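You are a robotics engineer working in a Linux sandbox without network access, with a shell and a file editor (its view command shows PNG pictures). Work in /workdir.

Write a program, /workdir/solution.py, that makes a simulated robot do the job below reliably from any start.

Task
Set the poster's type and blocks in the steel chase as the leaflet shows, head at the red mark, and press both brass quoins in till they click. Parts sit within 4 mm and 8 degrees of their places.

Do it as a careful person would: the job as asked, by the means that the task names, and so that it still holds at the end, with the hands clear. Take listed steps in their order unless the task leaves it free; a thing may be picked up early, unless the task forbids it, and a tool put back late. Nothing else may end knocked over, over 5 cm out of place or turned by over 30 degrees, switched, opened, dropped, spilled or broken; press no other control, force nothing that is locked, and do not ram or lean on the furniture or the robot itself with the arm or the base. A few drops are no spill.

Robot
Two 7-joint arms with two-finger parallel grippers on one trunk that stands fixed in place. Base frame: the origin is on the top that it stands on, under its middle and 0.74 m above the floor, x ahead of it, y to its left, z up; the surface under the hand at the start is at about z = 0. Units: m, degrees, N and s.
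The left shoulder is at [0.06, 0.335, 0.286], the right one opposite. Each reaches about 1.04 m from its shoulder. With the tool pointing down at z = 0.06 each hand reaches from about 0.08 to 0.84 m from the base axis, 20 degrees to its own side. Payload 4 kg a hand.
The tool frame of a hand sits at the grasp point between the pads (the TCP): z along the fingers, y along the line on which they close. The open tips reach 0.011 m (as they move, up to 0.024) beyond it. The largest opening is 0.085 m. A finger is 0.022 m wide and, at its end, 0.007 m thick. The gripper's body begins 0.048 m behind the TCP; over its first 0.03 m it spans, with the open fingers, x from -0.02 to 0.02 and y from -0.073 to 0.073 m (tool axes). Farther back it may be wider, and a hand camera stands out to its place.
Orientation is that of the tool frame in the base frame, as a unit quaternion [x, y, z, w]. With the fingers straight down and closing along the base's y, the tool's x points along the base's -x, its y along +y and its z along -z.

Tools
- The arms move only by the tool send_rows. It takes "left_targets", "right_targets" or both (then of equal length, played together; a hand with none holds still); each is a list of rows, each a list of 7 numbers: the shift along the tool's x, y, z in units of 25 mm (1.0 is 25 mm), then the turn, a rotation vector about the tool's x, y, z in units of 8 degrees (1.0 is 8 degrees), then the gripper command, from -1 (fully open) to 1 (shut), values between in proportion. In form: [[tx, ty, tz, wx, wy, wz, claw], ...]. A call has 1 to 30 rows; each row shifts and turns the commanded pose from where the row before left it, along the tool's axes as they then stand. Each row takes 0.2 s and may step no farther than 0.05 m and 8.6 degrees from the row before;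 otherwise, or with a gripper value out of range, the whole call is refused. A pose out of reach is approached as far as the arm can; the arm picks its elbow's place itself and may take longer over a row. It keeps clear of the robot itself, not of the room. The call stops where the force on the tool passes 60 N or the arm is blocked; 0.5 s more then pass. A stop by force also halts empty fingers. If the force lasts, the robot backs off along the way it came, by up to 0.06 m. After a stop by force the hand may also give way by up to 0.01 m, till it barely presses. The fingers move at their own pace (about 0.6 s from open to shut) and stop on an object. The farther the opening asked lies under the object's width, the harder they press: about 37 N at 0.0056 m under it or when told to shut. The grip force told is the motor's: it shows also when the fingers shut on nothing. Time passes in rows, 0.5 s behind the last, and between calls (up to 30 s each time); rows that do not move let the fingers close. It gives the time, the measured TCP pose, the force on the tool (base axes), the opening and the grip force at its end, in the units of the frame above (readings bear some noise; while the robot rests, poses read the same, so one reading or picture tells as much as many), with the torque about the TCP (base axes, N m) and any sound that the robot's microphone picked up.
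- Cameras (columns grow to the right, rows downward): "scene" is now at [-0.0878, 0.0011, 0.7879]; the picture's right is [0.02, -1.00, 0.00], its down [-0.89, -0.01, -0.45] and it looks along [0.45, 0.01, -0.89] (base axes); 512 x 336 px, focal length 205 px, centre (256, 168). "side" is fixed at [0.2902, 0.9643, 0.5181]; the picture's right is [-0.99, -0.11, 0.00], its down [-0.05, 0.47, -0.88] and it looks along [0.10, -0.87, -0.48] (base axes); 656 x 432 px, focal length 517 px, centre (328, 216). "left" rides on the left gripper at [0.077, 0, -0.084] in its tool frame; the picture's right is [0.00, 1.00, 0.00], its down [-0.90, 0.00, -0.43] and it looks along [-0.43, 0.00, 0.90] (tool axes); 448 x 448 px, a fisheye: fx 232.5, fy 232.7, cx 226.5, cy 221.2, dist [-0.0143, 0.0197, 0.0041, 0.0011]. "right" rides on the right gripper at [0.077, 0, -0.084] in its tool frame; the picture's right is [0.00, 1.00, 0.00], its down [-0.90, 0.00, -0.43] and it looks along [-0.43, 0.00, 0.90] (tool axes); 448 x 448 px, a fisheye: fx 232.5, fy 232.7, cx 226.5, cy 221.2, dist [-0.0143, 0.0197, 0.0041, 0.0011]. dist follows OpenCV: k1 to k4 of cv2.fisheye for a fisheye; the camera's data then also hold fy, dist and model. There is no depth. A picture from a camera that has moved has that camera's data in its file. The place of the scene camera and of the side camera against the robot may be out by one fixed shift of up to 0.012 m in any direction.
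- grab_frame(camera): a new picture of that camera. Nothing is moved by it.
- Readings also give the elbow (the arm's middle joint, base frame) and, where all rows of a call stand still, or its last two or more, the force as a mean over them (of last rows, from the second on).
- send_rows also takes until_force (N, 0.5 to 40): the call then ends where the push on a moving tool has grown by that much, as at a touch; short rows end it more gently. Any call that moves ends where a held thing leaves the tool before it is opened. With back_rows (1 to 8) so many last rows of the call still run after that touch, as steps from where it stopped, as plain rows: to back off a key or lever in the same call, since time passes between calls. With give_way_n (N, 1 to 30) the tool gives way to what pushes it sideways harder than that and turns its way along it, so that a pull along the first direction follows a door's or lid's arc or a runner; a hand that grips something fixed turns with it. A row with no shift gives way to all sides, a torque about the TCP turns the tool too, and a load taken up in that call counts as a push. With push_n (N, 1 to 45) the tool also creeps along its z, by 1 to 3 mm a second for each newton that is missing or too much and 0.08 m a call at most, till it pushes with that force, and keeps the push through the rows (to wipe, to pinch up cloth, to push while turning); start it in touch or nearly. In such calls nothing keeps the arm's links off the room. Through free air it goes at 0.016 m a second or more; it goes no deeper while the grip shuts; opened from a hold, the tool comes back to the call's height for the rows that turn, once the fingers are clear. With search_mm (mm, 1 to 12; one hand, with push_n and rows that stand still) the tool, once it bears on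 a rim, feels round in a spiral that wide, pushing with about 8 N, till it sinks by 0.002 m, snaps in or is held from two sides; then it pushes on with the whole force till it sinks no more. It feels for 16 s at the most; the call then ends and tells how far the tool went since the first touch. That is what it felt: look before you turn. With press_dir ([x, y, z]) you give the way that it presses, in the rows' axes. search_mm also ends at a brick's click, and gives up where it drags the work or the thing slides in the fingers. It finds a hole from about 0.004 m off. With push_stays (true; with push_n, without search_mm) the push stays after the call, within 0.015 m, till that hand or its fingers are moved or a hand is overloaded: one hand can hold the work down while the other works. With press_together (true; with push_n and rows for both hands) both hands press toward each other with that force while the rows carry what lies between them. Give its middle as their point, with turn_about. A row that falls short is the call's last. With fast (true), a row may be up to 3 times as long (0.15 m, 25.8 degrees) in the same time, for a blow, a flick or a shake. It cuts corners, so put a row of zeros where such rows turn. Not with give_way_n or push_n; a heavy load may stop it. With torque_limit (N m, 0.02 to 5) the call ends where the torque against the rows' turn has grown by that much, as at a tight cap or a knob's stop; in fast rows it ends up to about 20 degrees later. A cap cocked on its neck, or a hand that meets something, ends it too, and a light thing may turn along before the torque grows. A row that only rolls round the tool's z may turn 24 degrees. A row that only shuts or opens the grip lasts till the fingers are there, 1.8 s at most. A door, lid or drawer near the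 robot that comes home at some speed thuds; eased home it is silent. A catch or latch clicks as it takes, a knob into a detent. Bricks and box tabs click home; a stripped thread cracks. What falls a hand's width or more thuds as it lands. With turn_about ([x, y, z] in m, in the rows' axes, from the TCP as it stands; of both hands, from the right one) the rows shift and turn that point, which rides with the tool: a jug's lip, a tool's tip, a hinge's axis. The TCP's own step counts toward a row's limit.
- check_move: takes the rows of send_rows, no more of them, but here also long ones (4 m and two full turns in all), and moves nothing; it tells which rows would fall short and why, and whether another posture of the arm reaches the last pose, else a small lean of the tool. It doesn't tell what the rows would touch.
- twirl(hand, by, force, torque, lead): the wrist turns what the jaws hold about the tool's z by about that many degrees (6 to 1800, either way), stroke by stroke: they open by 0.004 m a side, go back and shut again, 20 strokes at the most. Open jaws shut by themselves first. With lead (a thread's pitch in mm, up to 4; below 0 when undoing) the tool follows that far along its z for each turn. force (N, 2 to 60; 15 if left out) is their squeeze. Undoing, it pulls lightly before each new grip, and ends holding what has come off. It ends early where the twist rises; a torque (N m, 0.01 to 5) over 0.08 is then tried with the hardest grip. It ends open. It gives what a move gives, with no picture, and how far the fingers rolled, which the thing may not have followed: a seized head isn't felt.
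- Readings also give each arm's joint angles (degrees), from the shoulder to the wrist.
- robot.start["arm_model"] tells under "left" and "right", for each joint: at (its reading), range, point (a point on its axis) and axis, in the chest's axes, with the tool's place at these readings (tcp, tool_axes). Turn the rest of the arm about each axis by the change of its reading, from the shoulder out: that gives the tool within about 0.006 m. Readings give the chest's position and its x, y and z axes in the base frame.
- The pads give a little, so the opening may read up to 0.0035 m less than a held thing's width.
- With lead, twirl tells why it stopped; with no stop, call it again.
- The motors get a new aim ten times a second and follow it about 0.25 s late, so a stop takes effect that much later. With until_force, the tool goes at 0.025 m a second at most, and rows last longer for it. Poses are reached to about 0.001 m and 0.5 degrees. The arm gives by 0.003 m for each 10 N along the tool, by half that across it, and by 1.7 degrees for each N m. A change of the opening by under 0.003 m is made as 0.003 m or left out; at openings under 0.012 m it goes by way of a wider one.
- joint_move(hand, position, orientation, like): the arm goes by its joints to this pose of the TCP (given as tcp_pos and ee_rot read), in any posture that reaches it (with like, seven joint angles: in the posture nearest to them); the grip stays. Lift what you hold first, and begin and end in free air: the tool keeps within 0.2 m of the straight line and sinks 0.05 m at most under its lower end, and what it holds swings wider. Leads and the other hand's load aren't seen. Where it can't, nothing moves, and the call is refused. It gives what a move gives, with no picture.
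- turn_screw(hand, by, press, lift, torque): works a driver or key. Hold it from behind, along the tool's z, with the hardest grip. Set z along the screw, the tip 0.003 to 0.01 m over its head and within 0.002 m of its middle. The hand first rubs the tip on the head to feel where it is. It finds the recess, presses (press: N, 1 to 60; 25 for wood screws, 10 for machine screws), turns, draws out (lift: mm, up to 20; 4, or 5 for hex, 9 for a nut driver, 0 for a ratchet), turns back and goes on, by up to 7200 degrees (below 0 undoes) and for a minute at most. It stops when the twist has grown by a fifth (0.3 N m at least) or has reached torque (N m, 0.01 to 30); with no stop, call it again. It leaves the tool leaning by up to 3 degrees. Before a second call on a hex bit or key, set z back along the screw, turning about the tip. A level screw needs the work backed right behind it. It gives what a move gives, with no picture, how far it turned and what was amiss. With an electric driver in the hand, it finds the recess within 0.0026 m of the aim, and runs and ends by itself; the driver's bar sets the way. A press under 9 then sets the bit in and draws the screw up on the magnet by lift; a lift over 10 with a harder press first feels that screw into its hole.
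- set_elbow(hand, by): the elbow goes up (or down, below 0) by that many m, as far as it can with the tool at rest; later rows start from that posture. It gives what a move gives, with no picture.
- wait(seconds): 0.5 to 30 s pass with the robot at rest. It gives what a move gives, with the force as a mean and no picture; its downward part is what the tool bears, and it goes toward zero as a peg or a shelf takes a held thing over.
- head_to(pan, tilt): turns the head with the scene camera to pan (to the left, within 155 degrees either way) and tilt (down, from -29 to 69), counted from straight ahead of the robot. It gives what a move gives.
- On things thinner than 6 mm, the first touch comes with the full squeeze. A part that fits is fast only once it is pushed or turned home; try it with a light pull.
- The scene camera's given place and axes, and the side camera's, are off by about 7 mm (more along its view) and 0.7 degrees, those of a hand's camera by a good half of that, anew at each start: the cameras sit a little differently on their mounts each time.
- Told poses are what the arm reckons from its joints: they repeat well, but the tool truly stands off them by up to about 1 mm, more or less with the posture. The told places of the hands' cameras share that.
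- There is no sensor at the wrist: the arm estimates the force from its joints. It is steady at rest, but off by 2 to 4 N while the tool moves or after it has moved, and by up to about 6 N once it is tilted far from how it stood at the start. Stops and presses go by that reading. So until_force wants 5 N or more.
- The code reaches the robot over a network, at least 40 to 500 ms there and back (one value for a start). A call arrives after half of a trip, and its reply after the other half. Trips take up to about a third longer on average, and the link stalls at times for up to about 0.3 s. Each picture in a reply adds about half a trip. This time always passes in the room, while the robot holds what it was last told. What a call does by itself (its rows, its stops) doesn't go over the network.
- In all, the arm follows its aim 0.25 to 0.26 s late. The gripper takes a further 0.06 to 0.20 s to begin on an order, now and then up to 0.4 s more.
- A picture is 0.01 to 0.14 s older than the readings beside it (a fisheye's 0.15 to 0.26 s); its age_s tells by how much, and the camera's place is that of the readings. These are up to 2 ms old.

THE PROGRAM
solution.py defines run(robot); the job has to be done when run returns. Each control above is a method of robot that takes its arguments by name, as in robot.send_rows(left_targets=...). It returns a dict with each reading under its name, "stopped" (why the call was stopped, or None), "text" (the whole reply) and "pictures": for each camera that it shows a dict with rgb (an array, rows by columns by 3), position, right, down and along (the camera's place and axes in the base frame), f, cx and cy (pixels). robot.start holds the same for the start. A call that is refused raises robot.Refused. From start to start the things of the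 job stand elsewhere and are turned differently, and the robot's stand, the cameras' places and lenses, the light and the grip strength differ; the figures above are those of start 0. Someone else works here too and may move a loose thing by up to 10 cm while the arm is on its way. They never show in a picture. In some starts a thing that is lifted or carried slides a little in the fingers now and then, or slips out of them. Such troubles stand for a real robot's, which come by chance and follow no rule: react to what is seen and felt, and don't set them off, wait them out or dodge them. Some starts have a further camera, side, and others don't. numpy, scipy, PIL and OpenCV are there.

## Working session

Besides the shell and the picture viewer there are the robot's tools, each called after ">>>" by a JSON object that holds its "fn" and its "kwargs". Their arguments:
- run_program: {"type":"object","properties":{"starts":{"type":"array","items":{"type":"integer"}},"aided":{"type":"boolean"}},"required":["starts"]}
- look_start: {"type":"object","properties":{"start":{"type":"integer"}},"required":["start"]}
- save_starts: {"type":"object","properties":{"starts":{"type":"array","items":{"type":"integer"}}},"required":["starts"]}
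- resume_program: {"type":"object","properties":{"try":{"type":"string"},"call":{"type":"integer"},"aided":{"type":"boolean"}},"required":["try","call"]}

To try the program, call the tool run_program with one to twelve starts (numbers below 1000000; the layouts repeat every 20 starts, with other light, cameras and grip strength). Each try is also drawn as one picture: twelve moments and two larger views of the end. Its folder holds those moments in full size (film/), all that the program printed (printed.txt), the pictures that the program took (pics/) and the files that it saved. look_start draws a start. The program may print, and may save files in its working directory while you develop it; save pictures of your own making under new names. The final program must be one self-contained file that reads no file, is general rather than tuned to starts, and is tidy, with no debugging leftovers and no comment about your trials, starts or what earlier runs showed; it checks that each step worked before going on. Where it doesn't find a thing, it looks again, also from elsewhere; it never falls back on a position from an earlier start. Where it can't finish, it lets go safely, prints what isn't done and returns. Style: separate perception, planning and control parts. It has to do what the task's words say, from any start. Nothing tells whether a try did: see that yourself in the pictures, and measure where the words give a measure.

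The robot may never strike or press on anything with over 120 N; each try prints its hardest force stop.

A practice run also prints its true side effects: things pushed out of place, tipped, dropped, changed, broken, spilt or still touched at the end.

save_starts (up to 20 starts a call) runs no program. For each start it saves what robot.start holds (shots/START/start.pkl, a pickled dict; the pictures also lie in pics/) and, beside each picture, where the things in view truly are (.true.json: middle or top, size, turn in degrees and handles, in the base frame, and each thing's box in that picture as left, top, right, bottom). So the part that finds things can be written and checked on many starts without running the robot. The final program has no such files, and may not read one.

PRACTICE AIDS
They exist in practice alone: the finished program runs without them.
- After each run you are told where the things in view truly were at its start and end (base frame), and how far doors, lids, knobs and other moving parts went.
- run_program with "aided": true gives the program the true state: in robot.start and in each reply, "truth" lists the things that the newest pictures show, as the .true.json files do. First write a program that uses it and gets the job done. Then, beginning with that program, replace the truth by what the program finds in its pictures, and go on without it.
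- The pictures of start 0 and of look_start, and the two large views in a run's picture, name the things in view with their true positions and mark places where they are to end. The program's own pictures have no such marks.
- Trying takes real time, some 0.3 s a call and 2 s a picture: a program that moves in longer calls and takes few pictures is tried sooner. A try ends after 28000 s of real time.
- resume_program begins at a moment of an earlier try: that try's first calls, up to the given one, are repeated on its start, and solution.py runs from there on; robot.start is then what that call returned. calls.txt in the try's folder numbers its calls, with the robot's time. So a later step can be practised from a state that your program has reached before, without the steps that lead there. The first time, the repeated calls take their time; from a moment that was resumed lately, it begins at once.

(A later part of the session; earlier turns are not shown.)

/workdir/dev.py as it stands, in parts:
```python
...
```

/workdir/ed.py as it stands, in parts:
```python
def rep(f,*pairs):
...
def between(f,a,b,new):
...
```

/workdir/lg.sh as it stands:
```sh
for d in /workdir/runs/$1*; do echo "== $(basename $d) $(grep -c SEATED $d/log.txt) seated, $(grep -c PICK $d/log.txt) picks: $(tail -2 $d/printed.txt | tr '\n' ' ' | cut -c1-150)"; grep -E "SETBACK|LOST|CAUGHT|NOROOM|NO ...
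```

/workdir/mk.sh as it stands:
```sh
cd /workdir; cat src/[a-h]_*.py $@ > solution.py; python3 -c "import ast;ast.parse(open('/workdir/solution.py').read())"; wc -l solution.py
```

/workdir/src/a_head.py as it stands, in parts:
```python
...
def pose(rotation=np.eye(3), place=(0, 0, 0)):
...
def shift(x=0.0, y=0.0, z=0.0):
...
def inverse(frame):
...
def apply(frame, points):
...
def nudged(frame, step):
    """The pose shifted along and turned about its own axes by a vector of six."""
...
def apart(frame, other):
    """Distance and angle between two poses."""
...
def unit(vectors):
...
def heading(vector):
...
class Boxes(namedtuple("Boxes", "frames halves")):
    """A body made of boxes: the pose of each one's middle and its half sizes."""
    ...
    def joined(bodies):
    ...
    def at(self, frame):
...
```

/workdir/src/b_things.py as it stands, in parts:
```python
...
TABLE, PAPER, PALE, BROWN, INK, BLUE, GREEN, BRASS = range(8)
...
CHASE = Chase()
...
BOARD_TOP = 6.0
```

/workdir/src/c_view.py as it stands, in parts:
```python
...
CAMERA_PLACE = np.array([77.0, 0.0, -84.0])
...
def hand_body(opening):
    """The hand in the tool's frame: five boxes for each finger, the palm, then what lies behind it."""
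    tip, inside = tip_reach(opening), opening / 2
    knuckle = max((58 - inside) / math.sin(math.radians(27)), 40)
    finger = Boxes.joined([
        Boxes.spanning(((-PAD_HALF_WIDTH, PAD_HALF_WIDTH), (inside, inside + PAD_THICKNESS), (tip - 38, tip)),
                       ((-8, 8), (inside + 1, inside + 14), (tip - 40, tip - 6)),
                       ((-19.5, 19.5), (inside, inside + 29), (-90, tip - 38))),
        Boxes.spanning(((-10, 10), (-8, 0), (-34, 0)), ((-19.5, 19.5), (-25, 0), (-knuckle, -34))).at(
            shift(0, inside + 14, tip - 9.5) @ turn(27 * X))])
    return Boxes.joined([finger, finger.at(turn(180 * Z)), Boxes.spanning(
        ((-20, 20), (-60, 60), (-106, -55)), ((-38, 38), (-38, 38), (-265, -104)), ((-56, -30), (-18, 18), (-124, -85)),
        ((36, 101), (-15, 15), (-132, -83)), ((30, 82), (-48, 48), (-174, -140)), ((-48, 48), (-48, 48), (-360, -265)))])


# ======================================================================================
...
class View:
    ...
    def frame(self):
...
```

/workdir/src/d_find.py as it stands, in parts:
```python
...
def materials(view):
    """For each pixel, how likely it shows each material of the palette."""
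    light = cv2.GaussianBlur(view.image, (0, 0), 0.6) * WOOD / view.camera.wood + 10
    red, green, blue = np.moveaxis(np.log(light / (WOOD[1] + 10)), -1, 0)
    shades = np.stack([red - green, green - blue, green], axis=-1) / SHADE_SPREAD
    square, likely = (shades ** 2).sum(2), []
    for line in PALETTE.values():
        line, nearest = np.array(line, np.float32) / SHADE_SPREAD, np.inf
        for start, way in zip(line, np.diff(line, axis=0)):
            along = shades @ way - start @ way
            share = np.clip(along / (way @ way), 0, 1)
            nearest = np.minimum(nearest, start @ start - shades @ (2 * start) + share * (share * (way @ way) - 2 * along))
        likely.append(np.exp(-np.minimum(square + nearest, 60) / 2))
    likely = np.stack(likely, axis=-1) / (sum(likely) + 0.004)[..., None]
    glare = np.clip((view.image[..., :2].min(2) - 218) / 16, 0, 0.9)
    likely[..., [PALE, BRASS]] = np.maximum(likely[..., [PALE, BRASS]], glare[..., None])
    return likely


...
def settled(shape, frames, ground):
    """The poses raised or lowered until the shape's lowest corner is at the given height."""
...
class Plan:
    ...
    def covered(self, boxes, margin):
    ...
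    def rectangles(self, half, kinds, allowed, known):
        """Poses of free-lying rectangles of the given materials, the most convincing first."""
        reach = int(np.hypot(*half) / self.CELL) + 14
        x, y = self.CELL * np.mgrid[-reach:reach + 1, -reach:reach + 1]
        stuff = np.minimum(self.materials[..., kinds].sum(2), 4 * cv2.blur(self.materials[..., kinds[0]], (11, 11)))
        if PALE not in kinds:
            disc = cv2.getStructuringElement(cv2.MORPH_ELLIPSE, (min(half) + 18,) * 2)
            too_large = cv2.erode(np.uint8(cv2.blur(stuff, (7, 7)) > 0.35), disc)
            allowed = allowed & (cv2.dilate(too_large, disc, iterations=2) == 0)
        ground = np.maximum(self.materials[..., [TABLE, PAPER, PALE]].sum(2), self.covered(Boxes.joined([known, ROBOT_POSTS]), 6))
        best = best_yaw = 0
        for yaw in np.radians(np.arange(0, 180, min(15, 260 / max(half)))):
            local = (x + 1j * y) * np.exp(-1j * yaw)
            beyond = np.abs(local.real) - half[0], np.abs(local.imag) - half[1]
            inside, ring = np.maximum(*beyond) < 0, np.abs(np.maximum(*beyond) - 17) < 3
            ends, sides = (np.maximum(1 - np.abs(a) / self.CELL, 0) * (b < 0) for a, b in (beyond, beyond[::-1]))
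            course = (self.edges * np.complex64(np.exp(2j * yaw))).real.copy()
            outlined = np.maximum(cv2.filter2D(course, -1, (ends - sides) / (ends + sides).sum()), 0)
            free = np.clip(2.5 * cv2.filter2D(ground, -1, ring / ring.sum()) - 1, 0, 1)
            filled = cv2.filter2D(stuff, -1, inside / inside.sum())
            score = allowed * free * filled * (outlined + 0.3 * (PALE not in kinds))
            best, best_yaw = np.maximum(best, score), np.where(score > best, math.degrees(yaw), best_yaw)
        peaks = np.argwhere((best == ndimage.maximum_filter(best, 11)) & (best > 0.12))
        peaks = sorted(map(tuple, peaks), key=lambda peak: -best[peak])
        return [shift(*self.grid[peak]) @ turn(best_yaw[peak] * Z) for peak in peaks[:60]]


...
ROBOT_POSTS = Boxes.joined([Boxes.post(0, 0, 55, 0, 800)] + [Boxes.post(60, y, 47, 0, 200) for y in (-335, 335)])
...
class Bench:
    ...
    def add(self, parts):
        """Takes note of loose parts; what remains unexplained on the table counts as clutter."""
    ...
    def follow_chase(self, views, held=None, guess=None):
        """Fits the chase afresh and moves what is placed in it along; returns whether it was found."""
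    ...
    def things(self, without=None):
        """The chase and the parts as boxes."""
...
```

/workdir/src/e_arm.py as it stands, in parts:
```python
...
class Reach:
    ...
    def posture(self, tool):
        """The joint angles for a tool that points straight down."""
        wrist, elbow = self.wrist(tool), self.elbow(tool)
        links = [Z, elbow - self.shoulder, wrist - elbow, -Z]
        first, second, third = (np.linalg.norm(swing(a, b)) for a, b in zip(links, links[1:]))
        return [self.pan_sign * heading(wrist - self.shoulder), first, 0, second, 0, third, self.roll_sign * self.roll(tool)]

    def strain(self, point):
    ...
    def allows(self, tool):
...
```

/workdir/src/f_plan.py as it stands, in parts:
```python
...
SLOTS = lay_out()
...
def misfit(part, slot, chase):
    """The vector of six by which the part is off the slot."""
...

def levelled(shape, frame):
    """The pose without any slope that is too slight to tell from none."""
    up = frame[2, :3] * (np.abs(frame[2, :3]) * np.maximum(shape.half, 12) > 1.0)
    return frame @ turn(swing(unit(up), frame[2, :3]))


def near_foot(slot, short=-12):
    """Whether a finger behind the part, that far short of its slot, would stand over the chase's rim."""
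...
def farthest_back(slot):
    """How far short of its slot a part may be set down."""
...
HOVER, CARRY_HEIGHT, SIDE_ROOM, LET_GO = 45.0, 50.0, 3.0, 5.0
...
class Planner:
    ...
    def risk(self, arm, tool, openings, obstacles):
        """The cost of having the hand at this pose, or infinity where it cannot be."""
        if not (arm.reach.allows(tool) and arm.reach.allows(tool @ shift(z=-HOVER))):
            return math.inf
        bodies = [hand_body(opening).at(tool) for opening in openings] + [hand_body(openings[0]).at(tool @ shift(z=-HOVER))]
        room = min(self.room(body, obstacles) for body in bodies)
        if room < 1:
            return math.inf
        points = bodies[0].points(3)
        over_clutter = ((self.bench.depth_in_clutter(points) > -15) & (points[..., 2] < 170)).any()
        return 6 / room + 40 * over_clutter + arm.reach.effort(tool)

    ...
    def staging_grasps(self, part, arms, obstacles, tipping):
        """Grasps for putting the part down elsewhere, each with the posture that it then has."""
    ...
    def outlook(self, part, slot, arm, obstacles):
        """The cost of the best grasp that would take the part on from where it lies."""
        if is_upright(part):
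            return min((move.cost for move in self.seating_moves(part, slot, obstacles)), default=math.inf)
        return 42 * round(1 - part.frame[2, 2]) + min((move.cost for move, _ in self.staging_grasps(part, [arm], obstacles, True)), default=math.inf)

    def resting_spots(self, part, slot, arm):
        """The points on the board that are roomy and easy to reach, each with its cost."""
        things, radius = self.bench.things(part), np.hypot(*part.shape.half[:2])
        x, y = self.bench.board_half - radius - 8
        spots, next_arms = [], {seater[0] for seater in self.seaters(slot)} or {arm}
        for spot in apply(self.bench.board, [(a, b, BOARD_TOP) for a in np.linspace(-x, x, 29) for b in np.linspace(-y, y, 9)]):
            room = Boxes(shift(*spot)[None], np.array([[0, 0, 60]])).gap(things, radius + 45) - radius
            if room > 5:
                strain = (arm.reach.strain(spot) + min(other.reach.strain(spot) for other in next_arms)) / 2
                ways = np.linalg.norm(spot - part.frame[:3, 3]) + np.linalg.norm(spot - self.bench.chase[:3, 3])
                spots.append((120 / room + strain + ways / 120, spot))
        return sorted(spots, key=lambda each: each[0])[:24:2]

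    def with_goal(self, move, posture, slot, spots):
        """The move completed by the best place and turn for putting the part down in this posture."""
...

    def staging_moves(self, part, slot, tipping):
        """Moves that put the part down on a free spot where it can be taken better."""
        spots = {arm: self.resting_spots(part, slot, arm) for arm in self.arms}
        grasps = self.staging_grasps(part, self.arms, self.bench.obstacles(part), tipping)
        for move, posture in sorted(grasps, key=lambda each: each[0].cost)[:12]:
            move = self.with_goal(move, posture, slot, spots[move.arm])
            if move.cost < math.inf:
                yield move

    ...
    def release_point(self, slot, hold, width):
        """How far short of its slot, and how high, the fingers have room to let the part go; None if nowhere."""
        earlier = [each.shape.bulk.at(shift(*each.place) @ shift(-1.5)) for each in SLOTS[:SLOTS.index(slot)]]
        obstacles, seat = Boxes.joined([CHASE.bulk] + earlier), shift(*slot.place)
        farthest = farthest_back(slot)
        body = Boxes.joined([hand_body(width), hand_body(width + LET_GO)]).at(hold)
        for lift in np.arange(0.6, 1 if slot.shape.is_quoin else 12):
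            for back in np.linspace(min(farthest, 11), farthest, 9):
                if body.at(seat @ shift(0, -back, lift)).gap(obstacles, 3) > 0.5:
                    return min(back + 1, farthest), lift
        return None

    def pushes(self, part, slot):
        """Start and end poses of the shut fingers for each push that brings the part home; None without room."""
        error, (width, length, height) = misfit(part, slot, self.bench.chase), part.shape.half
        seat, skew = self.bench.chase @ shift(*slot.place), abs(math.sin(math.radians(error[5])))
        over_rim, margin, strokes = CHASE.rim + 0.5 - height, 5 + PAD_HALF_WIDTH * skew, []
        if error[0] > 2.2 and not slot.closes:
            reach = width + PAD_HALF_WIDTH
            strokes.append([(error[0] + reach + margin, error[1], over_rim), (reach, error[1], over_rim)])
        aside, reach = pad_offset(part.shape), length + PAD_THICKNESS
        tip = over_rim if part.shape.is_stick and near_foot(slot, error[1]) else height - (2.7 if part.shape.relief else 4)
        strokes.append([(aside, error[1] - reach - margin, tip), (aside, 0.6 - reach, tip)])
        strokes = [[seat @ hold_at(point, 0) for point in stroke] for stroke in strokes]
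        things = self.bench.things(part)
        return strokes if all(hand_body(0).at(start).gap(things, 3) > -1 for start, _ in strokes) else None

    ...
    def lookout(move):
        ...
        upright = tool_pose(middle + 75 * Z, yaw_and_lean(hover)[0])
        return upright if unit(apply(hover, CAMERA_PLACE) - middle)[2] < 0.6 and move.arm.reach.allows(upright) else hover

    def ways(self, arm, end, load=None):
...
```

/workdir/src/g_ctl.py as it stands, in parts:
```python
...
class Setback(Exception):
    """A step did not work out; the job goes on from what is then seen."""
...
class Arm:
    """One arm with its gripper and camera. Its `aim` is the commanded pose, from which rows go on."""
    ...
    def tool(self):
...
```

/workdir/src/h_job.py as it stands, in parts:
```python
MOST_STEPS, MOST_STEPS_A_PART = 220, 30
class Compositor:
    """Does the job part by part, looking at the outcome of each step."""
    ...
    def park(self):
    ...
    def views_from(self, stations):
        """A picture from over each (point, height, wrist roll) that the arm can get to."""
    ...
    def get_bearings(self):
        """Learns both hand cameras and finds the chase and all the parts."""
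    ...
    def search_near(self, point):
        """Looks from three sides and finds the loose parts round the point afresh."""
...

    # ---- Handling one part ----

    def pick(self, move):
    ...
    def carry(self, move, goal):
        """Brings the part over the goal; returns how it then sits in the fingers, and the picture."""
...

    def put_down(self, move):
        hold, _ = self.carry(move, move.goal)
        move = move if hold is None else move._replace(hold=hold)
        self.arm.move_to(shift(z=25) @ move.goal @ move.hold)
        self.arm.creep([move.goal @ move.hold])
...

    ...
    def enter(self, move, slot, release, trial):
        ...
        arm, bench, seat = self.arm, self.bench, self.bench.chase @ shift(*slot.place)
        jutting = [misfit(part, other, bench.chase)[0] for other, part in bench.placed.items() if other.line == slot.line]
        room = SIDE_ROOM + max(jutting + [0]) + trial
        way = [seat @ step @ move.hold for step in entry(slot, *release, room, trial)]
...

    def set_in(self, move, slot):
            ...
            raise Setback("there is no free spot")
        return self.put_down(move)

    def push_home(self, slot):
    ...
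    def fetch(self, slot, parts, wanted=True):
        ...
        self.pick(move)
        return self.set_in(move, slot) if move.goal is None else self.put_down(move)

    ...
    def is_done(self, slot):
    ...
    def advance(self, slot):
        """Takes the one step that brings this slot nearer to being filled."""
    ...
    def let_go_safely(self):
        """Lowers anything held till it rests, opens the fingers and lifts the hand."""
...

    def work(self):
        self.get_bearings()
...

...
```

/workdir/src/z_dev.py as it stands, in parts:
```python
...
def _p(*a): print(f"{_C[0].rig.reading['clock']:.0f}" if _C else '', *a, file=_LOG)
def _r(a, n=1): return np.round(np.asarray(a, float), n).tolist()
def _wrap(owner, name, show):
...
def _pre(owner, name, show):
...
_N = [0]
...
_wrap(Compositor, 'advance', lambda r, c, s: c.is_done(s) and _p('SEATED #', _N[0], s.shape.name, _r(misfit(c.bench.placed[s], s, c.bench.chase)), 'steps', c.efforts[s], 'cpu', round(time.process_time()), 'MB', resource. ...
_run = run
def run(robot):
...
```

```bash
cd /workdir && grep -n -B12 -A8 "SETBACK" runs/020_start68/log.txt | cut -c1-200; echo ======; grep -n -B10 -A8 "UNTWIST" runs/020_start59/log.txt | cut -c1-200; echo; grep -n -B10 -A6 "no clear way" runs/020_start59/log.txt | cut -c1-200
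```

```text
42-227   creep [-0.2, -0.2, 0.7] F [-1.0, -2.0, 0.0]
43-230   push 0 from [-0.4, -11.8, -0.0, -0.0, -0.0, -0.2]
44-236   creep [0.0, 0.1, 0.2] F [-2.0, 0.0, 0.0]
45-243   chase [370.1, 80.1, 10.3] -90.02 0.97 
46-243   inspect v 32 letter I (0.82, [0.1, -0.6, -0.2, 0.0, -0.1, -0.4])
47-243 SEATED # 147 letter I [-0.0, -0.6, -0.2, 0.0, -0.1, -0.4] steps 4 cpu 29 MB 444
48-251   recheck v 33 letter R (0.77, [-1.5, -0.3, 0.4, 0.1, 0.1, -0.3])
49-251 PICK # 150 letter R left cost 28.1 at [203.0, 376.0, 13.0] lean 23.0 roll 14.0 goal [485.0, 485.0, 17.0]
50-254   creep [-0.6, 0.3, -0.2] F [0.0, 0.0, 1.0]
51-256   width 0.0 err [-0.5, 0.2, -0.2, -0.2, -0.2, -0.2]
52-261   inhand v 34 (0.92, [-0.6, -0.3, -8.9, 0.1, -31.2, -0.0])
53-263   # 157 send_rows stopped in row 5 (left hand): the arm was blocked; the commanded pose is no 
54:263 SETBACK # 157 stopped in row 5 (left hand): the arm was blocked; the commanded pose is now the measured 
55-266   # 158 send_rows stopped in row 8 (left hand): the arm was blocked (forearm on something out 
56-266   creep [-6.3, 0.2, -4.5] F [0.0, -1.0, 4.0]
57-278 find v 37 4 of 4 [('letter R', 0.84, [484.0, 484.0, 16.0], 1.0), ('letter E', 0.88, [422.0, 396.0, 16.0], 1.0), ('star ornament', 0.89, [409.0, 447.0, 15.0], 1.0)]
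58-284   recheck v 38 letter R (0.87, [-0.1, -0.1, -0.2, 0.0, 0.1, -0.1])
59-284 PICK # 172 letter R left cost 7.3 at [484.0, 484.0, 16.0] lean 0.0 roll 62.0 goal False
60-287   creep [-0.7, -0.4, 0.7] F [-1.0, 0.0, 2.0]
61-289   width 0.0 err [-0.6, -0.6, 0.4, -0.0, -0.1, -0.2]
62-294   inhand v 39 (0.85, [0.5, 0.0, 0.1, 0.1, -1.0, 0.1])
======
24-178   chase [369.3, 30.5, 10.6] -89.84 0.97 
25-183   creep [0.4, -0.0, -0.1] F [0.0, 0.0, 1.0]
26-186   push 0 from [-0.0, -11.9, 0.0, 0.0, -0.0, -0.0]
27-192   creep [0.4, -0.1, -0.2] F [2.0, 1.0, 2.0]
28-200   chase [369.3, 30.4, 10.6] -89.88 0.98 
29-200   inspect v 26 letter N (0.91, [0.3, -0.4, -0.4, -0.0, 0.2, -0.3])
30-200 SEATED # 112 letter N [0.2, -0.5, -0.4, -0.0, 0.2, -0.3] steps 3 cpu 28 MB 441
31-205   recheck v 27 letter I ('LOST', [0.63, 0.63])
32-228 find v 30 1 of 1 [('letter I', 0.87, [66.0, 213.0, 10.0], 1.0)]
33-228 SETBACK # 125 there is no clear way
34:239 UNTWIST # 127 [-25.0, 2.0, 12.0, 98.0, -0.0, 80.0, -83.0] [-35.0, 3.0, 0.0, 97.0, 0.0, 80.0, -85.0]
35-246   recheck v 31 letter I (0.8, [2.4, -0.5, 0.0, -0.1, -0.1, -0.3])
36-246 PICK # 130 letter I right cost 33.3 at [65.0, 214.0, 10.0] lean 15.0 roll 132.0 goal [490.0, -319.0, 17.0]
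37-250   creep [-0.6, 1.1, -0.4] F [2.0, 0.0, 0.0]
38-251   width 0.0 err [-0.7, 0.9, -0.7, 0.0, 0.2, -0.1]
39-257   inhand v 32 (0.97, [-1.5, -0.4, 0.0, -0.1, -0.1, 0.0])
40-262   creep [0.7, -0.2, 0.2] F [2.0, -0.0, -1.0]
41-267   elbow 0.1
42-269   recheck v 33 letter I (0.9, [-0.4, 0.7, 0.0, -0.1, -0.1, 0.1])

23-178   inhand v 24 (0.94, [0.4, -0.1, 0.6, 0.1, 0.2, 0.2])
24-178   chase [369.3, 30.5, 10.6] -89.84 0.97 
25-183   creep [0.4, -0.0, -0.1] F [0.0, 0.0, 1.0]
26-186   push 0 from [-0.0, -11.9, 0.0, 0.0, -0.0, -0.0]
27-192   creep [0.4, -0.1, -0.2] F [2.0, 1.0, 2.0]
28-200   chase [369.3, 30.4, 10.6] -89.88 0.98 
29-200   inspect v 26 letter N (0.91, [0.3, -0.4, -0.4, -0.0, 0.2, -0.3])
30-200 SEATED # 112 letter N [0.2, -0.5, -0.4, -0.0, 0.2, -0.3] steps 3 cpu 28 MB 441
31-205   recheck v 27 letter I ('LOST', [0.63, 0.63])
32-228 find v 30 1 of 1 [('letter I', 0.87, [66.0, 213.0, 10.0], 1.0)]
33:228 SETBACK # 125 there is no clear way
34-239 UNTWIST # 127 [-25.0, 2.0, 12.0, 98.0, -0.0, 80.0, -83.0] [-35.0, 3.0, 0.0, 97.0, 0.0, 80.0, -85.0]
35-246   recheck v 31 letter I (0.8, [2.4, -0.5, 0.0, -0.1, -0.1, -0.3])
36-246 PICK # 130 letter I right cost 33.3 at [65.0, 214.0, 10.0] lean 15.0 roll 132.0 goal [490.0, -319.0, 17.0]
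37-250   creep [-0.6, 1.1, -0.4] F [2.0, 0.0, 0.0]
38-251   width 0.0 err [-0.7, 0.9, -0.7, 0.0, 0.2, -0.1]
39-257   inhand v 32 (0.97, [-1.5, -0.4, 0.0, -0.1, -0.1, 0.0])
```

```bash
cd /workdir && ls runs/020_start68; cat runs/020_start68/printed.txt; sed -n 150,162p runs/020_start68/calls.txt | cut -c1-260
```

```text
bench.pkl
calls.txt
film
film.png
log.txt
pics
printed.txt
solution.py
views.pkl
The forme is set and both quoins have clicked.
150 250.9 s grab_frame
151 252.2 s send_rows
152 254.4 s send_rows
153 256.4 s send_rows
154 256.7 s check_move
155 260.7 s send_rows
156 261.1 s grab_frame
157 263.4 s send_rows
158 265.6 s send_rows
159 267.1 s send_rows
160 268.3 s send_rows
161 268.6 s check_move
162 272.1 s send_rows
```

```bash
cd /workdir && cat show.py; cat t9.py; python3 show.py 020_start68 33 34 35 -f; ls runs/020_start68/film runs/020_start68/pics | head -40
```

```text
from dev import *
g=load('a_head','b_things','c_view','d_find');globals().update(g)
NAMES={x.name:x for x in sum(LEAFLET,[])}
def views(run):
    D=pickle.load(open(glob.glob(f'/workdir/runs/{run}*/views.pkl')[0],'rb'))
    def get(i):
        d=D[i];c=Camera();c.__dict__.update(d['camera']);return View(d['picture'],c,d['limbs'],d['tool'],d['opening'])
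    return D,get
if __name__=='__main__':
    D,get=views(sys.argv[1]);ims=[]
    full='-f' in sys.argv
    for i in [int(a) for a in sys.argv[2:] if a!='-f']:
        im=np.ascontiguousarray(D[i]['picture']['rgb'][:340] if full else cv2.resize(D[i]['picture']['rgb'][150:320,112:336],None,fx=2,fy=2,interpolation=cv2.INTER_CUBIC))
        cv2.putText(im,str(i),(5,20),0,.7,(255,0,0),2);ims.append(im)
    n=min(len(ims),3)
    while len(ims)%n: ims.append(ims[0]*0)
    cv2.imwrite('v/a.png',np.vstack([np.hstack(ims[i:i+n]) for i in range(0,len(ims),n)])[...,::-1])
from dev import *
g=load('a_head','b_things','c_view','d_find','e_arm','f_plan');globals().update(g)
NAMES={x.name:x for x in sum(LEAFLET,[])}
def loadrun(run):
    d=glob.glob(f'/workdir/runs/{run}*')[0]
    D=pickle.load(open(d+'/views.pkl','rb'));B=pickle.load(open(d+'/bench.pkl','rb'))
    def get(i):
        d=D[i];c=Camera();c.__dict__.update(d['camera']);return View(d['picture'],c,d['limbs'],d['tool'],d['opening'])
    def bench(i):
        s=D[i]['state'];b=Bench.__new__(Bench)
        b.chase=s['chase'];b.loose=[Sighting(q,NAMES[n],f) for q,n,f in s['loose']];b.placed={SLOTS[k]:Sighting(q,NAMES[n],f) for k,q,n,f in s['placed']}
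        b.plan=Plan.__new__(Plan);b.plan.grid=table_grid(2,BOARD_TOP);b.plan.weight=np.zeros(b.plan.grid.shape[:2])
        b.board,b.board_half,b.fixtures=B['board'],B['board_half'],Boxes(*B['fixtures'])
        b.doubted=[]
        if len(b.fixtures.frames)==6: b.fixtures=Boxes.joined([b.fixtures.only([0,4,5]),ROBOT_POSTS])
        b.explained=np.unpackbits(B['explained'])[:b.plan.weight.size].reshape(b.plan.weight.shape)>0;b.add([])
        return b
    return D,get,bench
if __name__=='__main__':
    np.set_printoptions(precision=2,suppress=True,linewidth=150)
    for run,i in (('013_start41',54),('013_start42',68),('013_start48',54),('013_start48',59)):
        D,get,bench=loadrun(run);b=bench(i);p=b.placed[SLOTS[7]]
        r=b.recheck(p,[get(i-1),get(i)]);print(run,i,r and (r.quality,misfit(r,SLOTS[7],b.chase)))
    D,get,bench=loadrun('013_start42')
    for i in (103,111,117,121,125):
        b=bench(i);p=[x for x in b.loose if x.shape is L][0];v=get(i)
        r=b.recheck(p,[v]);print(i,r and r.quality,p.frame[:3,3],p.frame[2,:3],edge_support(L,p.frame,[v],b.things()),likeness(L,p.frame[None],[v]).T)
runs/020_start68/film:
00_0s.png
01_37s.png
02_78s.png
03_132s.png
04_182s.png
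05_254s.png
06_315s.png
07_437s.png
08_607s.png
09_752s.png
10_882s.png
11_1014s.png

runs/020_start68/pics:
000_left.json
000_left.png
000_right.json
000_right.png
000_scene.json
000_scene.png
000_side.json
000_side.png
001_scene.json
001_scene.png
008_right.json
008_right.png
012_right.json
012_right.png
016_right.json
016_right.png
020_right.json
020_right.png
023_right.json
023_right.png
027_right.json
027_right.png
030_right.json
030_right.png
034_right.json
```

View /workdir/v/a.png

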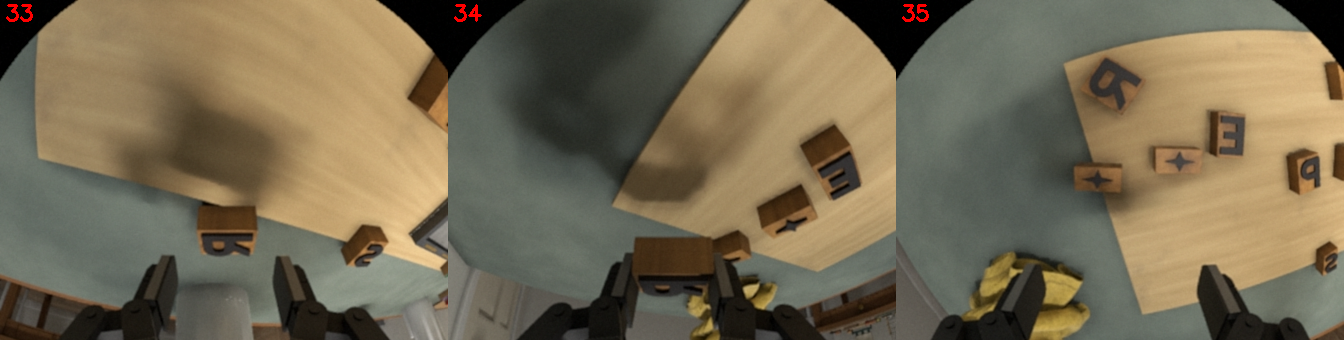

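View /workdir/runs/020_start68/film.png

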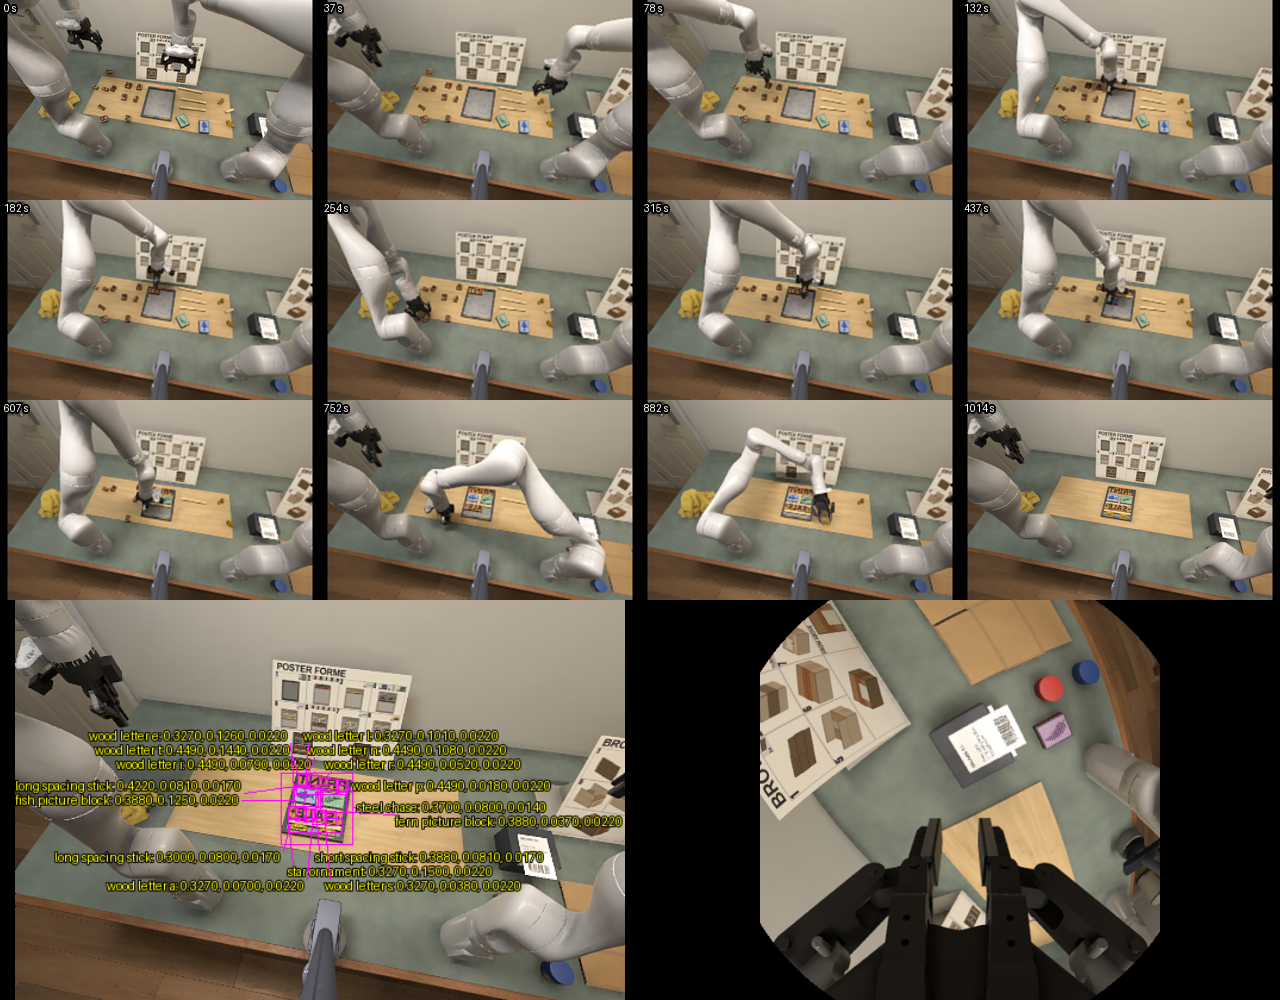

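```bash
cd /workdir && awk 'length > 120 {print FILENAME":"FNR": "length}' src/[a-h]_*.py; sed -n 158,178p src/b_things.py; cat ed.py; python3 -m pyflakes --version; python3 -m pycodestyle --version; cat t14.py
```

```text
src/c_view.py:28: 121
src/d_find.py:34: 123
src/d_find.py:236: 130
src/e_arm.py:67: 125
src/f_plan.py:138: 124
src/f_plan.py:195: 149
src/f_plan.py:202: 128
src/f_plan.py:280: 123
src/f_plan.py:291: 122
src/h_job.py:199: 122
        for side in (-1, 1):
            inside, outside = 42.66 * side, 49.07 * side
            samples += edge((-10.9, inside, -20), (-10.9, inside, 6), 1, X, X, dark=X)
            samples += edge((-6, inside, 11.05), (6, inside, 11.05), 1, X, X, dark=-Z)
            samples += edge((11, inside + side, 7.6), (11, outside - side, 7.6), 0.5, X, X, dark=-Z)
            samples += edge((11, outside, 0), (11, outside, 6), 1, X, X, dark=-side * Y)
        return bundled(samples)

    @staticmethod
    def hides(points, _eye):
        return np.zeros(len(points), bool)


def wood_type(name, width, *figure, reversible=False):
    return Shape(name, (width, 40, 20), BROWN, BROWN, figure, relief=3.0, reversible=reversible)


CHASE = Chase()
T = wood_type("letter T", 33.6, [(-3.75, -17), (3.75, -17), (3.75, 10), (14.6, 10), (14.6, 17), (-14.6, 17),
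                                 (-14.6, 10), (-3.75, 10)])
N = wood_type("letter N", 38.9, half_turned([(-17.3, -17), (-9.7, -17), (9.8, 5.9), (9.8, -17), (17.3, -17)]),
def rep(f,*pairs):
    p='/workdir/src/'+f+'.py';s=open(p).read()
    for a,b in zip(pairs[::2],pairs[1::2]):
        assert s.count(a)==1,(f,s.count(a),a)
        s=s.replace(a,b)
    open(p,'w').write(s)
def between(f,a,b,new):
    p='/workdir/src/'+f+'.py';s=open(p).read()
    assert s.count(a)==1,(f,s.count(a),a)
    i=s.index(a);j=s.index(b,i+len(a)) if b else len(s)
    open(p,'w').write(s[:i]+new+s[j:])
from t12 import *
rng=np.random.default_rng(int(sys.argv[1]));t0=time.time();res=Counter();odd=len(sys.argv)>3
def solve(b,slot,parts):
    PL=Planner(rig.arms);PL.bench=b
    for n in range(6):
        m=PL.next_move(parts,slot)
        if not m: return ('drag' if PL.drag(parts[0]) else 'NONE')+str(n)
        b.forget(m.part)
        if m.goal is None: return n
        b.add([Sighting(1,slot.shape,shift(z=-.6)@m.goal)]);parts=b.loose[-1:]
    return 'LOOP'
for d in sorted(glob.glob('runs/01[378]_*/bench.pkl')):
    run=d.split('/')[1];D,get,bench=loadrun(run);i=next(i for i,x in enumerate(D) if x['state']);b0=bench(i);b=Bench(b0.chase,[get(k) for k in range(1,i)]);b.add(b0.loose);all_=list(b.loose);ex=b.explained.copy()
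    if not odd:
      for slot in SLOTS:
        ps=[x for x in b.loose if x.shape is slot.shape];r=solve(b,slot,ps);res['full',r]+=1
        if isinstance(r,str) or r>2: print(run,'FULL',r,slot.shape.name,ps[0].frame[:3,3],ps[0].frame[2,:3]);b.forget(ps[0])
        b.placed[slot]=Sighting(1,slot.shape,b.chase@shift(*slot.place))
    for k in range(int(sys.argv[2])):
        si=rng.integers(19);slot=SLOTS[si];b.loose=list(all_);b.placed={};b.explained=ex.copy();b.add([])
        for s in SLOTS[:si]:
            b.forget(next(x for x in b.loose if x.shape is s.shape));b.placed[s]=Sighting(1,s.shape,b.chase@shift(*s.place))
        p=next(x for x in b.loose if x.shape is slot.shape);b.forget(p)
        for _ in range(100):
            a=rng.uniform(0,6.28);r=rng.uniform(40,100);c=p.frame[:3,3]+r*np.array([np.cos(a),np.sin(a),0])
            f=shift(*c)@turn(rng.uniform(-30,30)*Z)@pose(p.frame[:3,:3]);up=f[2,:3];f=f@turn(swing(unit(up.round()),up))
            if odd:
                ps=sum(p.shape.postures,[]);c=p.frame[:3,3]+rng.uniform(0,1)*(apply(b.chase,slot.place)-p.frame[:3,3])+rng.normal(size=3)*20
                f=shift(*c)@turn(rng.uniform(0,360)*Z)@ps[rng.integers(len(ps)) if rng.random()<.6 else 0]
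            q=p._replace(frame=f);q=q._replace(frame=settled(p.shape,f,b.ground_under(q,0).max()));body=q.shape.solid.at(q.frame)
            if odd:
                while body.at(shift(z=.5)).gap(b.things())<0: q=q._replace(frame=shift(z=.5)@q.frame);body=q.shape.solid.at(q.frame)
            if body.at(shift(z=1)).gap(b.obstacles())>0.4 and (odd or not b.over_chase(q)) and b.depth_in_clutter(body.points()).max()<0 and c[0]>0: break
        b.add([q]);gap=body.gap(b.things(b.loose[-1]));r=solve(b,slot,b.loose[-1:]);res[r]+=1
        if isinstance(r,str): print(run[4:],r,q.shape.name,q.frame[:3,3],q.frame[2,:3],'gap',round(gap),b.over_chase(q),flush=True)
print(res,time.time()-t0)
python3.13: No module named pyflakes
python3.13: No module named pycodestyle
```

```bash
cd /workdir && cat > e1.py <<'EOF'
from ed import *
rep('f_plan','''    def staging_moves(self, part, slot, tipping):''','''    def rerouted(self, move, hold, slot):
        """The move for a part that has swung into this hold: to a spot that suits it, or else as the hand meant to."""
        as_meant = settled(move.part.shape, move.goal @ move.hold @ inverse(hold), BOARD_TOP + 0.6)
        spots = self.resting_spots(move.part, slot, move.arm)
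        return self.with_goal(move._replace(hold=hold, goal=as_meant), pose(move.goal[:3, :3]), slot, spots)

    def staging_moves(self, part, slot, tipping):''',
'''        obstacles, seat = Boxes.joined([CHASE.bulk] + earlier), shift(*slot.place)
        farthest = farthest_back(slot)
''','''        around = Boxes.joined([self.bench.fixtures] + [part.shape.bulk.at(part.frame) for part in self.bench.loose])
        obstacles = Boxes.joined([CHASE.bulk, around.at(inverse(self.bench.chase))] + earlier)
        seat, farthest = shift(*slot.place), farthest_back(slot)
''',
'''        if not (arm.reach.allows(tool) and arm.reach.allows(tool @ shift(z=-HOVER))):
            return math.inf
        bodies = [hand_body(opening).at(tool) for opening in openings] + [hand_body(openings[0]).at(tool @ shift(z=-HOVER))]
''','''        hover = tool @ shift(z=-HOVER)
        if not (arm.reach.allows(tool) and arm.reach.allows(hover)):
            return math.inf
        bodies = [hand_body(opening).at(tool) for opening in openings] + [hand_body(openings[0]).at(hover)]
''',
'''        return 42 * round(1 - part.frame[2, 2]) + min((move.cost for move, _ in self.staging_grasps(part, [arm], obstacles, True)), default=math.inf)
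''','''        costs = [move.cost for move, _ in self.staging_grasps(part, [arm], obstacles, True)]
        return 42 * round(1 - part.frame[2, 2]) + min(costs, default=math.inf)
''',
'''        for spot in apply(self.bench.board, [(a, b, BOARD_TOP) for a in np.linspace(-x, x, 29) for b in np.linspace(-y, y, 9)]):
''','''        lattice = list(itertools.product(np.linspace(-x, x, 29), np.linspace(-y, y, 9), [BOARD_TOP]))
        for spot in apply(self.bench.board, lattice):
''',
'''        tip = over_rim if part.shape.is_stick and near_foot(slot, error[1]) else height - (2.7 if part.shape.relief else 4)
''','''        under_top = height - (2.7 if part.shape.relief else 4)
        tip = over_rim if part.shape.is_stick and near_foot(slot, error[1]) else under_top
''',
'''        return upright if unit(apply(hover, CAMERA_PLACE) - middle)[2] < 0.6 and move.arm.reach.allows(upright) else hover
''','''        too_low = unit(apply(hover, CAMERA_PLACE) - middle)[2] < 0.6
        return upright if too_low and move.arm.reach.allows(upright) else hover
''',
'''def levelled(shape, frame):''','''def within_tolerance(error):
    return np.linalg.norm(error[:3]) < 4 and np.linalg.norm(error[3:]) < 8


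def levelled(shape, frame):''')
rep('c_view','''        ((-20, 20), (-60, 60), (-106, -55)), ((-38, 38), (-38, 38), (-265, -104)), ((-56, -30), (-18, 18), (-124, -85)),
        ((36, 101), (-15, 15), (-132, -83)), ((30, 82), (-48, 48), (-174, -140)), ((-48, 48), (-48, 48), (-360, -265)))])
''','''        ((-20, 20), (-60, 60), (-106, -55)), ((-38, 38), (-38, 38), (-265, -104)),
        ((-56, -30), (-18, 18), (-124, -85)), ((36, 101), (-15, 15), (-132, -83)),
        ((30, 82), (-48, 48), (-174, -140)), ((-48, 48), (-48, 48), (-360, -265)))])
''')
rep('d_find','''            nearest = np.minimum(nearest, start @ start - shades @ (2 * start) + share * (share * (way @ way) - 2 * along))
''','''            from_start = start @ start - shades @ (2 * start)
            nearest = np.minimum(nearest, from_start + share * (share * (way @ way) - 2 * along))
''',
'''        ground = np.maximum(self.materials[..., [TABLE, PAPER, PALE]].sum(2), self.covered(Boxes.joined([known, ROBOT_POSTS]), 6))
''','''        ground = np.maximum(self.materials[..., [TABLE, PAPER, PALE]].sum(2),
                            self.covered(Boxes.joined([known, ROBOT_POSTS]), 6))
''')
rep('e_arm','''        return [self.pan_sign * heading(wrist - self.shoulder), first, 0, second, 0, third, self.roll_sign * self.roll(tool)]
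''','''        pan, roll = self.pan_sign * heading(wrist - self.shoulder), self.roll_sign * self.roll(tool)
        return [pan, first, 0, second, 0, third, roll]
''')
rep('h_job','''    def put_down(self, move):
        hold, _ = self.carry(move, move.goal)
        move = move if hold is None else move._replace(hold=hold)
''','''    def put_down(self, move, slot):
        """Sets the held part down at its goal, which is chosen anew if the part has swung in the fingers."""
        hold, _ = self.carry(move, move.goal)
        if hold is not None and apart(hold, move.hold)[1] > 6:
            move = self.planner.rerouted(move, hold, slot)
            self.carry(move, move.goal)
        elif hold is not None:
            move = move._replace(hold=hold)
''',
'''        return self.put_down(move)
''','''        return self.put_down(move, slot)
''',
'''else self.put_down(move)''','''else self.put_down(move, slot)''',
'''        jutting = [misfit(part, other, bench.chase)[0] for other, part in bench.placed.items() if other.line == slot.line]
''','''        jutting = [misfit(bench.placed[each], each, bench.chase)[0] for each in bench.placed if each.line == slot.line]
''',
'''    # ---- Handling one part ----
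''','''    def proofread(self):
        """Looks over the whole forme; returns the slots whose parts are not seen in their places."""
        bench, roll, faulty = self.bench, np.clip(self.arm.roll, -90, 90), []
        views = self.views_from([(apply(bench.chase, (x, y, 0)), 175, roll) for x, y in ((0, -75), (-35, 30), (35, 30))])
        if not views or not bench.follow_chase(views):
            return SLOTS
        for slot, part in bench.placed.items():
            seen = examine(slot.shape, part.frame, views, bench.things(part), (2, 2, 1, 1, 1, 3))
            if seen.quality < 0.4 or not within_tolerance(misfit(seen, slot, bench.chase)):
                faulty.append(slot)
        return faulty

    # ---- Handling one part ----
''')
between('h_job','''    def work(self):''',None,'''    def open_slots(self):
        return [slot for slot in SLOTS if not self.is_done(slot)]

    def set_forme(self):
        upset = None
        for self.steps in range(MOST_STEPS):
            slot = next(iter(self.open_slots()), None)
            if slot is None:
                return
            self.efforts[slot] += 1
            if self.efforts[slot] > MOST_STEPS_A_PART:
                raise Setback(f"the {slot.shape.name} would not go in")
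            try:
                if upset is None:
                    self.advance(slot)
                else:
                    where, upset = upset, None
                    self.search_near(where)
            except Setback as setback:
                if self.arm.holding or not isinstance(setback, NoWay):
                    upset = self.arm.tool[:3, 3]
                    self.let_go_safely()
        raise Setback("too many steps have gone wrong")

    def withdraw(self):
        try:
            self.let_go_safely()
            self.park()
        except Setback as setback:
            print("The hand could not be parked:", setback)


def run(robot):
    compositor = Compositor(robot)
    try:
        compositor.get_bearings()
        compositor.set_forme()
        amiss = compositor.proofread()
    except Setback as setback:
        print("Stopped:", setback)
        amiss = compositor.open_slots()
    finally:
        compositor.withdraw()
    if amiss:
        print("Not seen in place:", ", ".join(slot.shape.name for slot in amiss))
    else:
        print("The forme is set and both quoins have clicked.")
''')
rep('z_dev','''_run = run''','''def _proof(c, f=Compositor.proofread):
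    global examine
    e, L = examine, []
    def ex(*a):
        r = e(*a); L.append(r); return r
    examine = ex
    r = f(c); examine = e
    _p('PROOF', len(r), [(x.shape.name[-6:], round(float(x.quality), 2), _r(misfit(x, s, c.bench.chase))) for x, s in zip(L, c.bench.placed)])
    return r
Compositor.proofread = _proof
_wrap(Planner, 'rerouted', lambda r, p, m, h, s: _p('REROUTED #', _N[0], _r(r.cost), _r(r.goal[:3, 3], 0)))
_run = run''',
"[:75]","[:120]")
EOF
python3 e1.py && sed -i 's/EVERYWHERE|/EVERYWHERE|REROUTED|UNTWIST|blocked|PROOF [1-9]|/' lg.sh && sh mk.sh src/z_dev.py && awk 'length > 120 {print FILENAME":"FNR": "length}' src/[a-h]_*.py
```

```text
2126 solution.py
src/h_job.py:149: 121
```

```bash
cd /workdir && python3 - <<'EOF'
from ed import *
rep('h_job','''        views = self.views_from([(apply(bench.chase, (x, y, 0)), 175, roll) for x, y in ((0, -75), (-35, 30), (35, 30))])
''','''        points = apply(bench.chase, [(0, -75, 0), (-35, 30, 0), (35, 30, 0)])
        views = self.views_from([(point, 175, roll) for point in points])
''')
EOF
cat > src/t_moved.py <<'EOF'


# TEST: wrong belief about the chase at several moments; weak first presses
_DONE = set()
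def _mislead(c, key, step):
    if key in _DONE: return
    _DONE.add(key); b = c.bench
    moved = nudged(b.chase, step) @ inverse(b.chase); b.chase = moved @ b.chase
    b.placed = {s: p._replace(frame=moved @ p.frame) for s, p in b.placed.items()}
    _p('MISLED', key, step)
_pre(Compositor, 'fetch', lambda c, s, *a: (s is SLOTS[1] and _mislead(c, 1, (60, -50, 0, 0, 0, 12))) or (s is SLOTS[6] and _mislead(c, 2, (9, 6, 0, 0, 0, -3))) or (s is SLOTS[12] and _mislead(c, 5, (-70, -40, 0, 0, 0, -10))))
_pre(Compositor, 'inspect', lambda c, s: (s is SLOTS[3] and _mislead(c, 3, (-30, -25, 0, 0, 0, 5))) or (s is SLOTS[15] and _mislead(c, 4, (12, -14, 0, 0, 0, 0))))
_press, _PN = Arm.press, [0]
def _weak(a, f, *x):
    if f > 30:
        _PN[0] += 1
        if _PN[0] < 4: f = 1
    return _press(a, f, *x)
Arm.press = _weak
EOF
sh mk.sh src/z_dev.py src/t_moved.py
```

```text
2146 solution.py
```

>>> {"fn": "run_program", "kwargs": {"starts": [68,52]}}

```text
start 68: the program ran to its end; ended at 1111 s after 672 calls; force stops 0; side effects: none; picture: runs/021_start68/film.png
truly, at the start (base frame, m): steel chase middle [0.37, 0.08, 0.014], turned -90.0 degrees; wood letter p middle [0.37, 0.305, 0.018], turned -84.0 degrees; wood letter r middle [0.204, 0.376, 0.015], turned 25.0 degrees; wood letter i middle [0.275, 0.418, 0.018], turned -23.0 degrees; wood letter n middle [0.465, 0.305, 0.018], turned -97.0 degrees; wood letter t middle [0.564, 0.476, 0.012], turned 20.0 degrees; long spacing stick middle [0.501, -0.104, 0.013], turned 85.0 degrees; fern picture block middle [0.272, -0.074, 0.018], turned 33.0 degrees; short spacing stick middle [0.389, -0.349, 0.013], turned 30.0 degrees; fish picture block middle [0.256, -0.196, 0.018],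 turned -177.0 degrees; long spacing stick middle [0.422, -0.13, 0.013], turned -92.0 degrees; star ornament middle [0.411, 0.517, 0.018], turned -19.0 degrees; wood letter s middle [0.23, 0.24, 0.018], turned -78.0 degrees; wood letter a middle [0.465, 0.23, 0.018], turned -86.0 degrees; wood letter l middle [0.37, 0.23, 0.018], turned -93.0 degrees; wood letter e middle [0.422, 0.396, 0.018], turned -103.0 degrees
truly, at the end (base frame, m): steel chase middle [0.37, 0.08, 0.014], turned -90.0 degrees; wood letter p middle [0.448, 0.018, 0.022], turned -90.0 degrees; wood letter r middle [0.448, 0.052, 0.022], turned -90.0 degrees; wood letter i middle [0.449, 0.079, 0.022], turned -90.0 degrees; wood letter n middle [0.449, 0.108, 0.022], turned -90.0 degrees; wood letter t middle [0.449, 0.144, 0.022], turned -90.0 degrees; long spacing stick middle [0.422, 0.081, 0.017], turned 90.0 degrees; fern picture block middle [0.387, 0.037, 0.022], turned -90.0 degrees; short spacing stick middle [0.388, 0.081, 0.017], turned 90.0 degrees; fish picture block middle [0.388, 0.125, 0.022], turned -90.0 degrees; long spacing stick middle [0.299, 0.08, 0.017], turned -90.0 degrees; star ornament middle [0.327, 0.15, 0.022], turned -90.0 degrees; wood letter s middle [0.326, 0.038, 0.022], turned -90.0 degrees; wood letter a middle [0.326, 0.07, 0.022], turned -90.0 degrees; wood letter l middle [0.326, 0.101, 0.022], turned -90.0 degrees; wood letter e middle [0.326, 0.126, 0.022], turned -90.0 degrees
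The forme is set and both quoins have clicked.

start 52: the program ran to its end; ended at 1074 s after 705 calls; force stops 0; side effects: none; picture: runs/021_start52/film.png
truly, at the start (base frame, m): steel chase middle [0.32, -0.07, 0.014], turned -90.0 degrees; wood letter p middle [0.358, 0.144, 0.018], turned 169.0 degrees; wood letter r middle [0.259, 0.146, 0.018], turned -157.0 degrees; wood letter i middle [0.186, 0.243, 0.018], turned 107.0 degrees; wood letter n middle [0.415, 0.155, 0.018], turned -97.0 degrees; wood letter t middle [0.465, 0.314, 0.018], turned 148.0 degrees; long spacing stick middle [0.43, -0.28, 0.013], turned -89.0 degrees; fern picture block middle [0.18, -0.222, 0.018], turned 90.0 degrees; short spacing stick middle [0.313, -0.384, 0.013], turned 98.0 degrees; fish picture block middle [0.199, -0.428, 0.018], turned -127.0 degrees; long spacing stick middle [0.372, -0.28, 0.013], turned -92.0 degrees; star ornament middle [0.326, 0.301, 0.018], turned -101.0 degrees; wood letter s middle [0.093, 0.08, 0.012], turned -113.0 degrees; wood letter a middle [0.397, 0.062, 0.018], turned 179.0 degrees; wood letter l middle [0.32, 0.08, 0.018], turned -93.0 degrees; wood letter e middle [0.359, 0.225, 0.018], turned 171.0 degrees
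truly, at the end (base frame, m): steel chase middle [0.32, -0.069, 0.014], turned -90.0 degrees; wood letter p middle [0.398, -0.132, 0.022], turned -90.0 degrees; wood letter r middle [0.399, -0.098, 0.022], turned -90.0 degrees; wood letter i middle [0.399, -0.071, 0.022], turned -90.0 degrees; wood letter n middle [0.399, -0.042, 0.022], turned -90.0 degrees; wood letter t middle [0.399, -0.006, 0.022], turned -90.0 degrees; long spacing stick middle [0.372, -0.069, 0.017], turned -90.0 degrees; fern picture block middle [0.337, -0.112, 0.022], turned -90.0 degrees; short spacing stick middle [0.338, -0.068, 0.017], turned 90.0 degrees; fish picture block middle [0.338, -0.025, 0.022], turned -90.0 degrees; long spacing stick middle [0.249, -0.07, 0.017], turned -90.0 degrees; star ornament middle [0.277, 0.001, 0.022], turned -90.0 degrees; wood letter s middle [0.276, -0.112, 0.022], turned -90.0 degrees; wood letter a middle [0.277, -0.08, 0.022], turned -90.0 degrees; wood letter l middle [0.277, -0.049, 0.022], turned -90.0 degrees; wood letter e middle [0.277, -0.023, 0.022], turned -90.0 degrees
The forme is set and both quoins have clicked.
```

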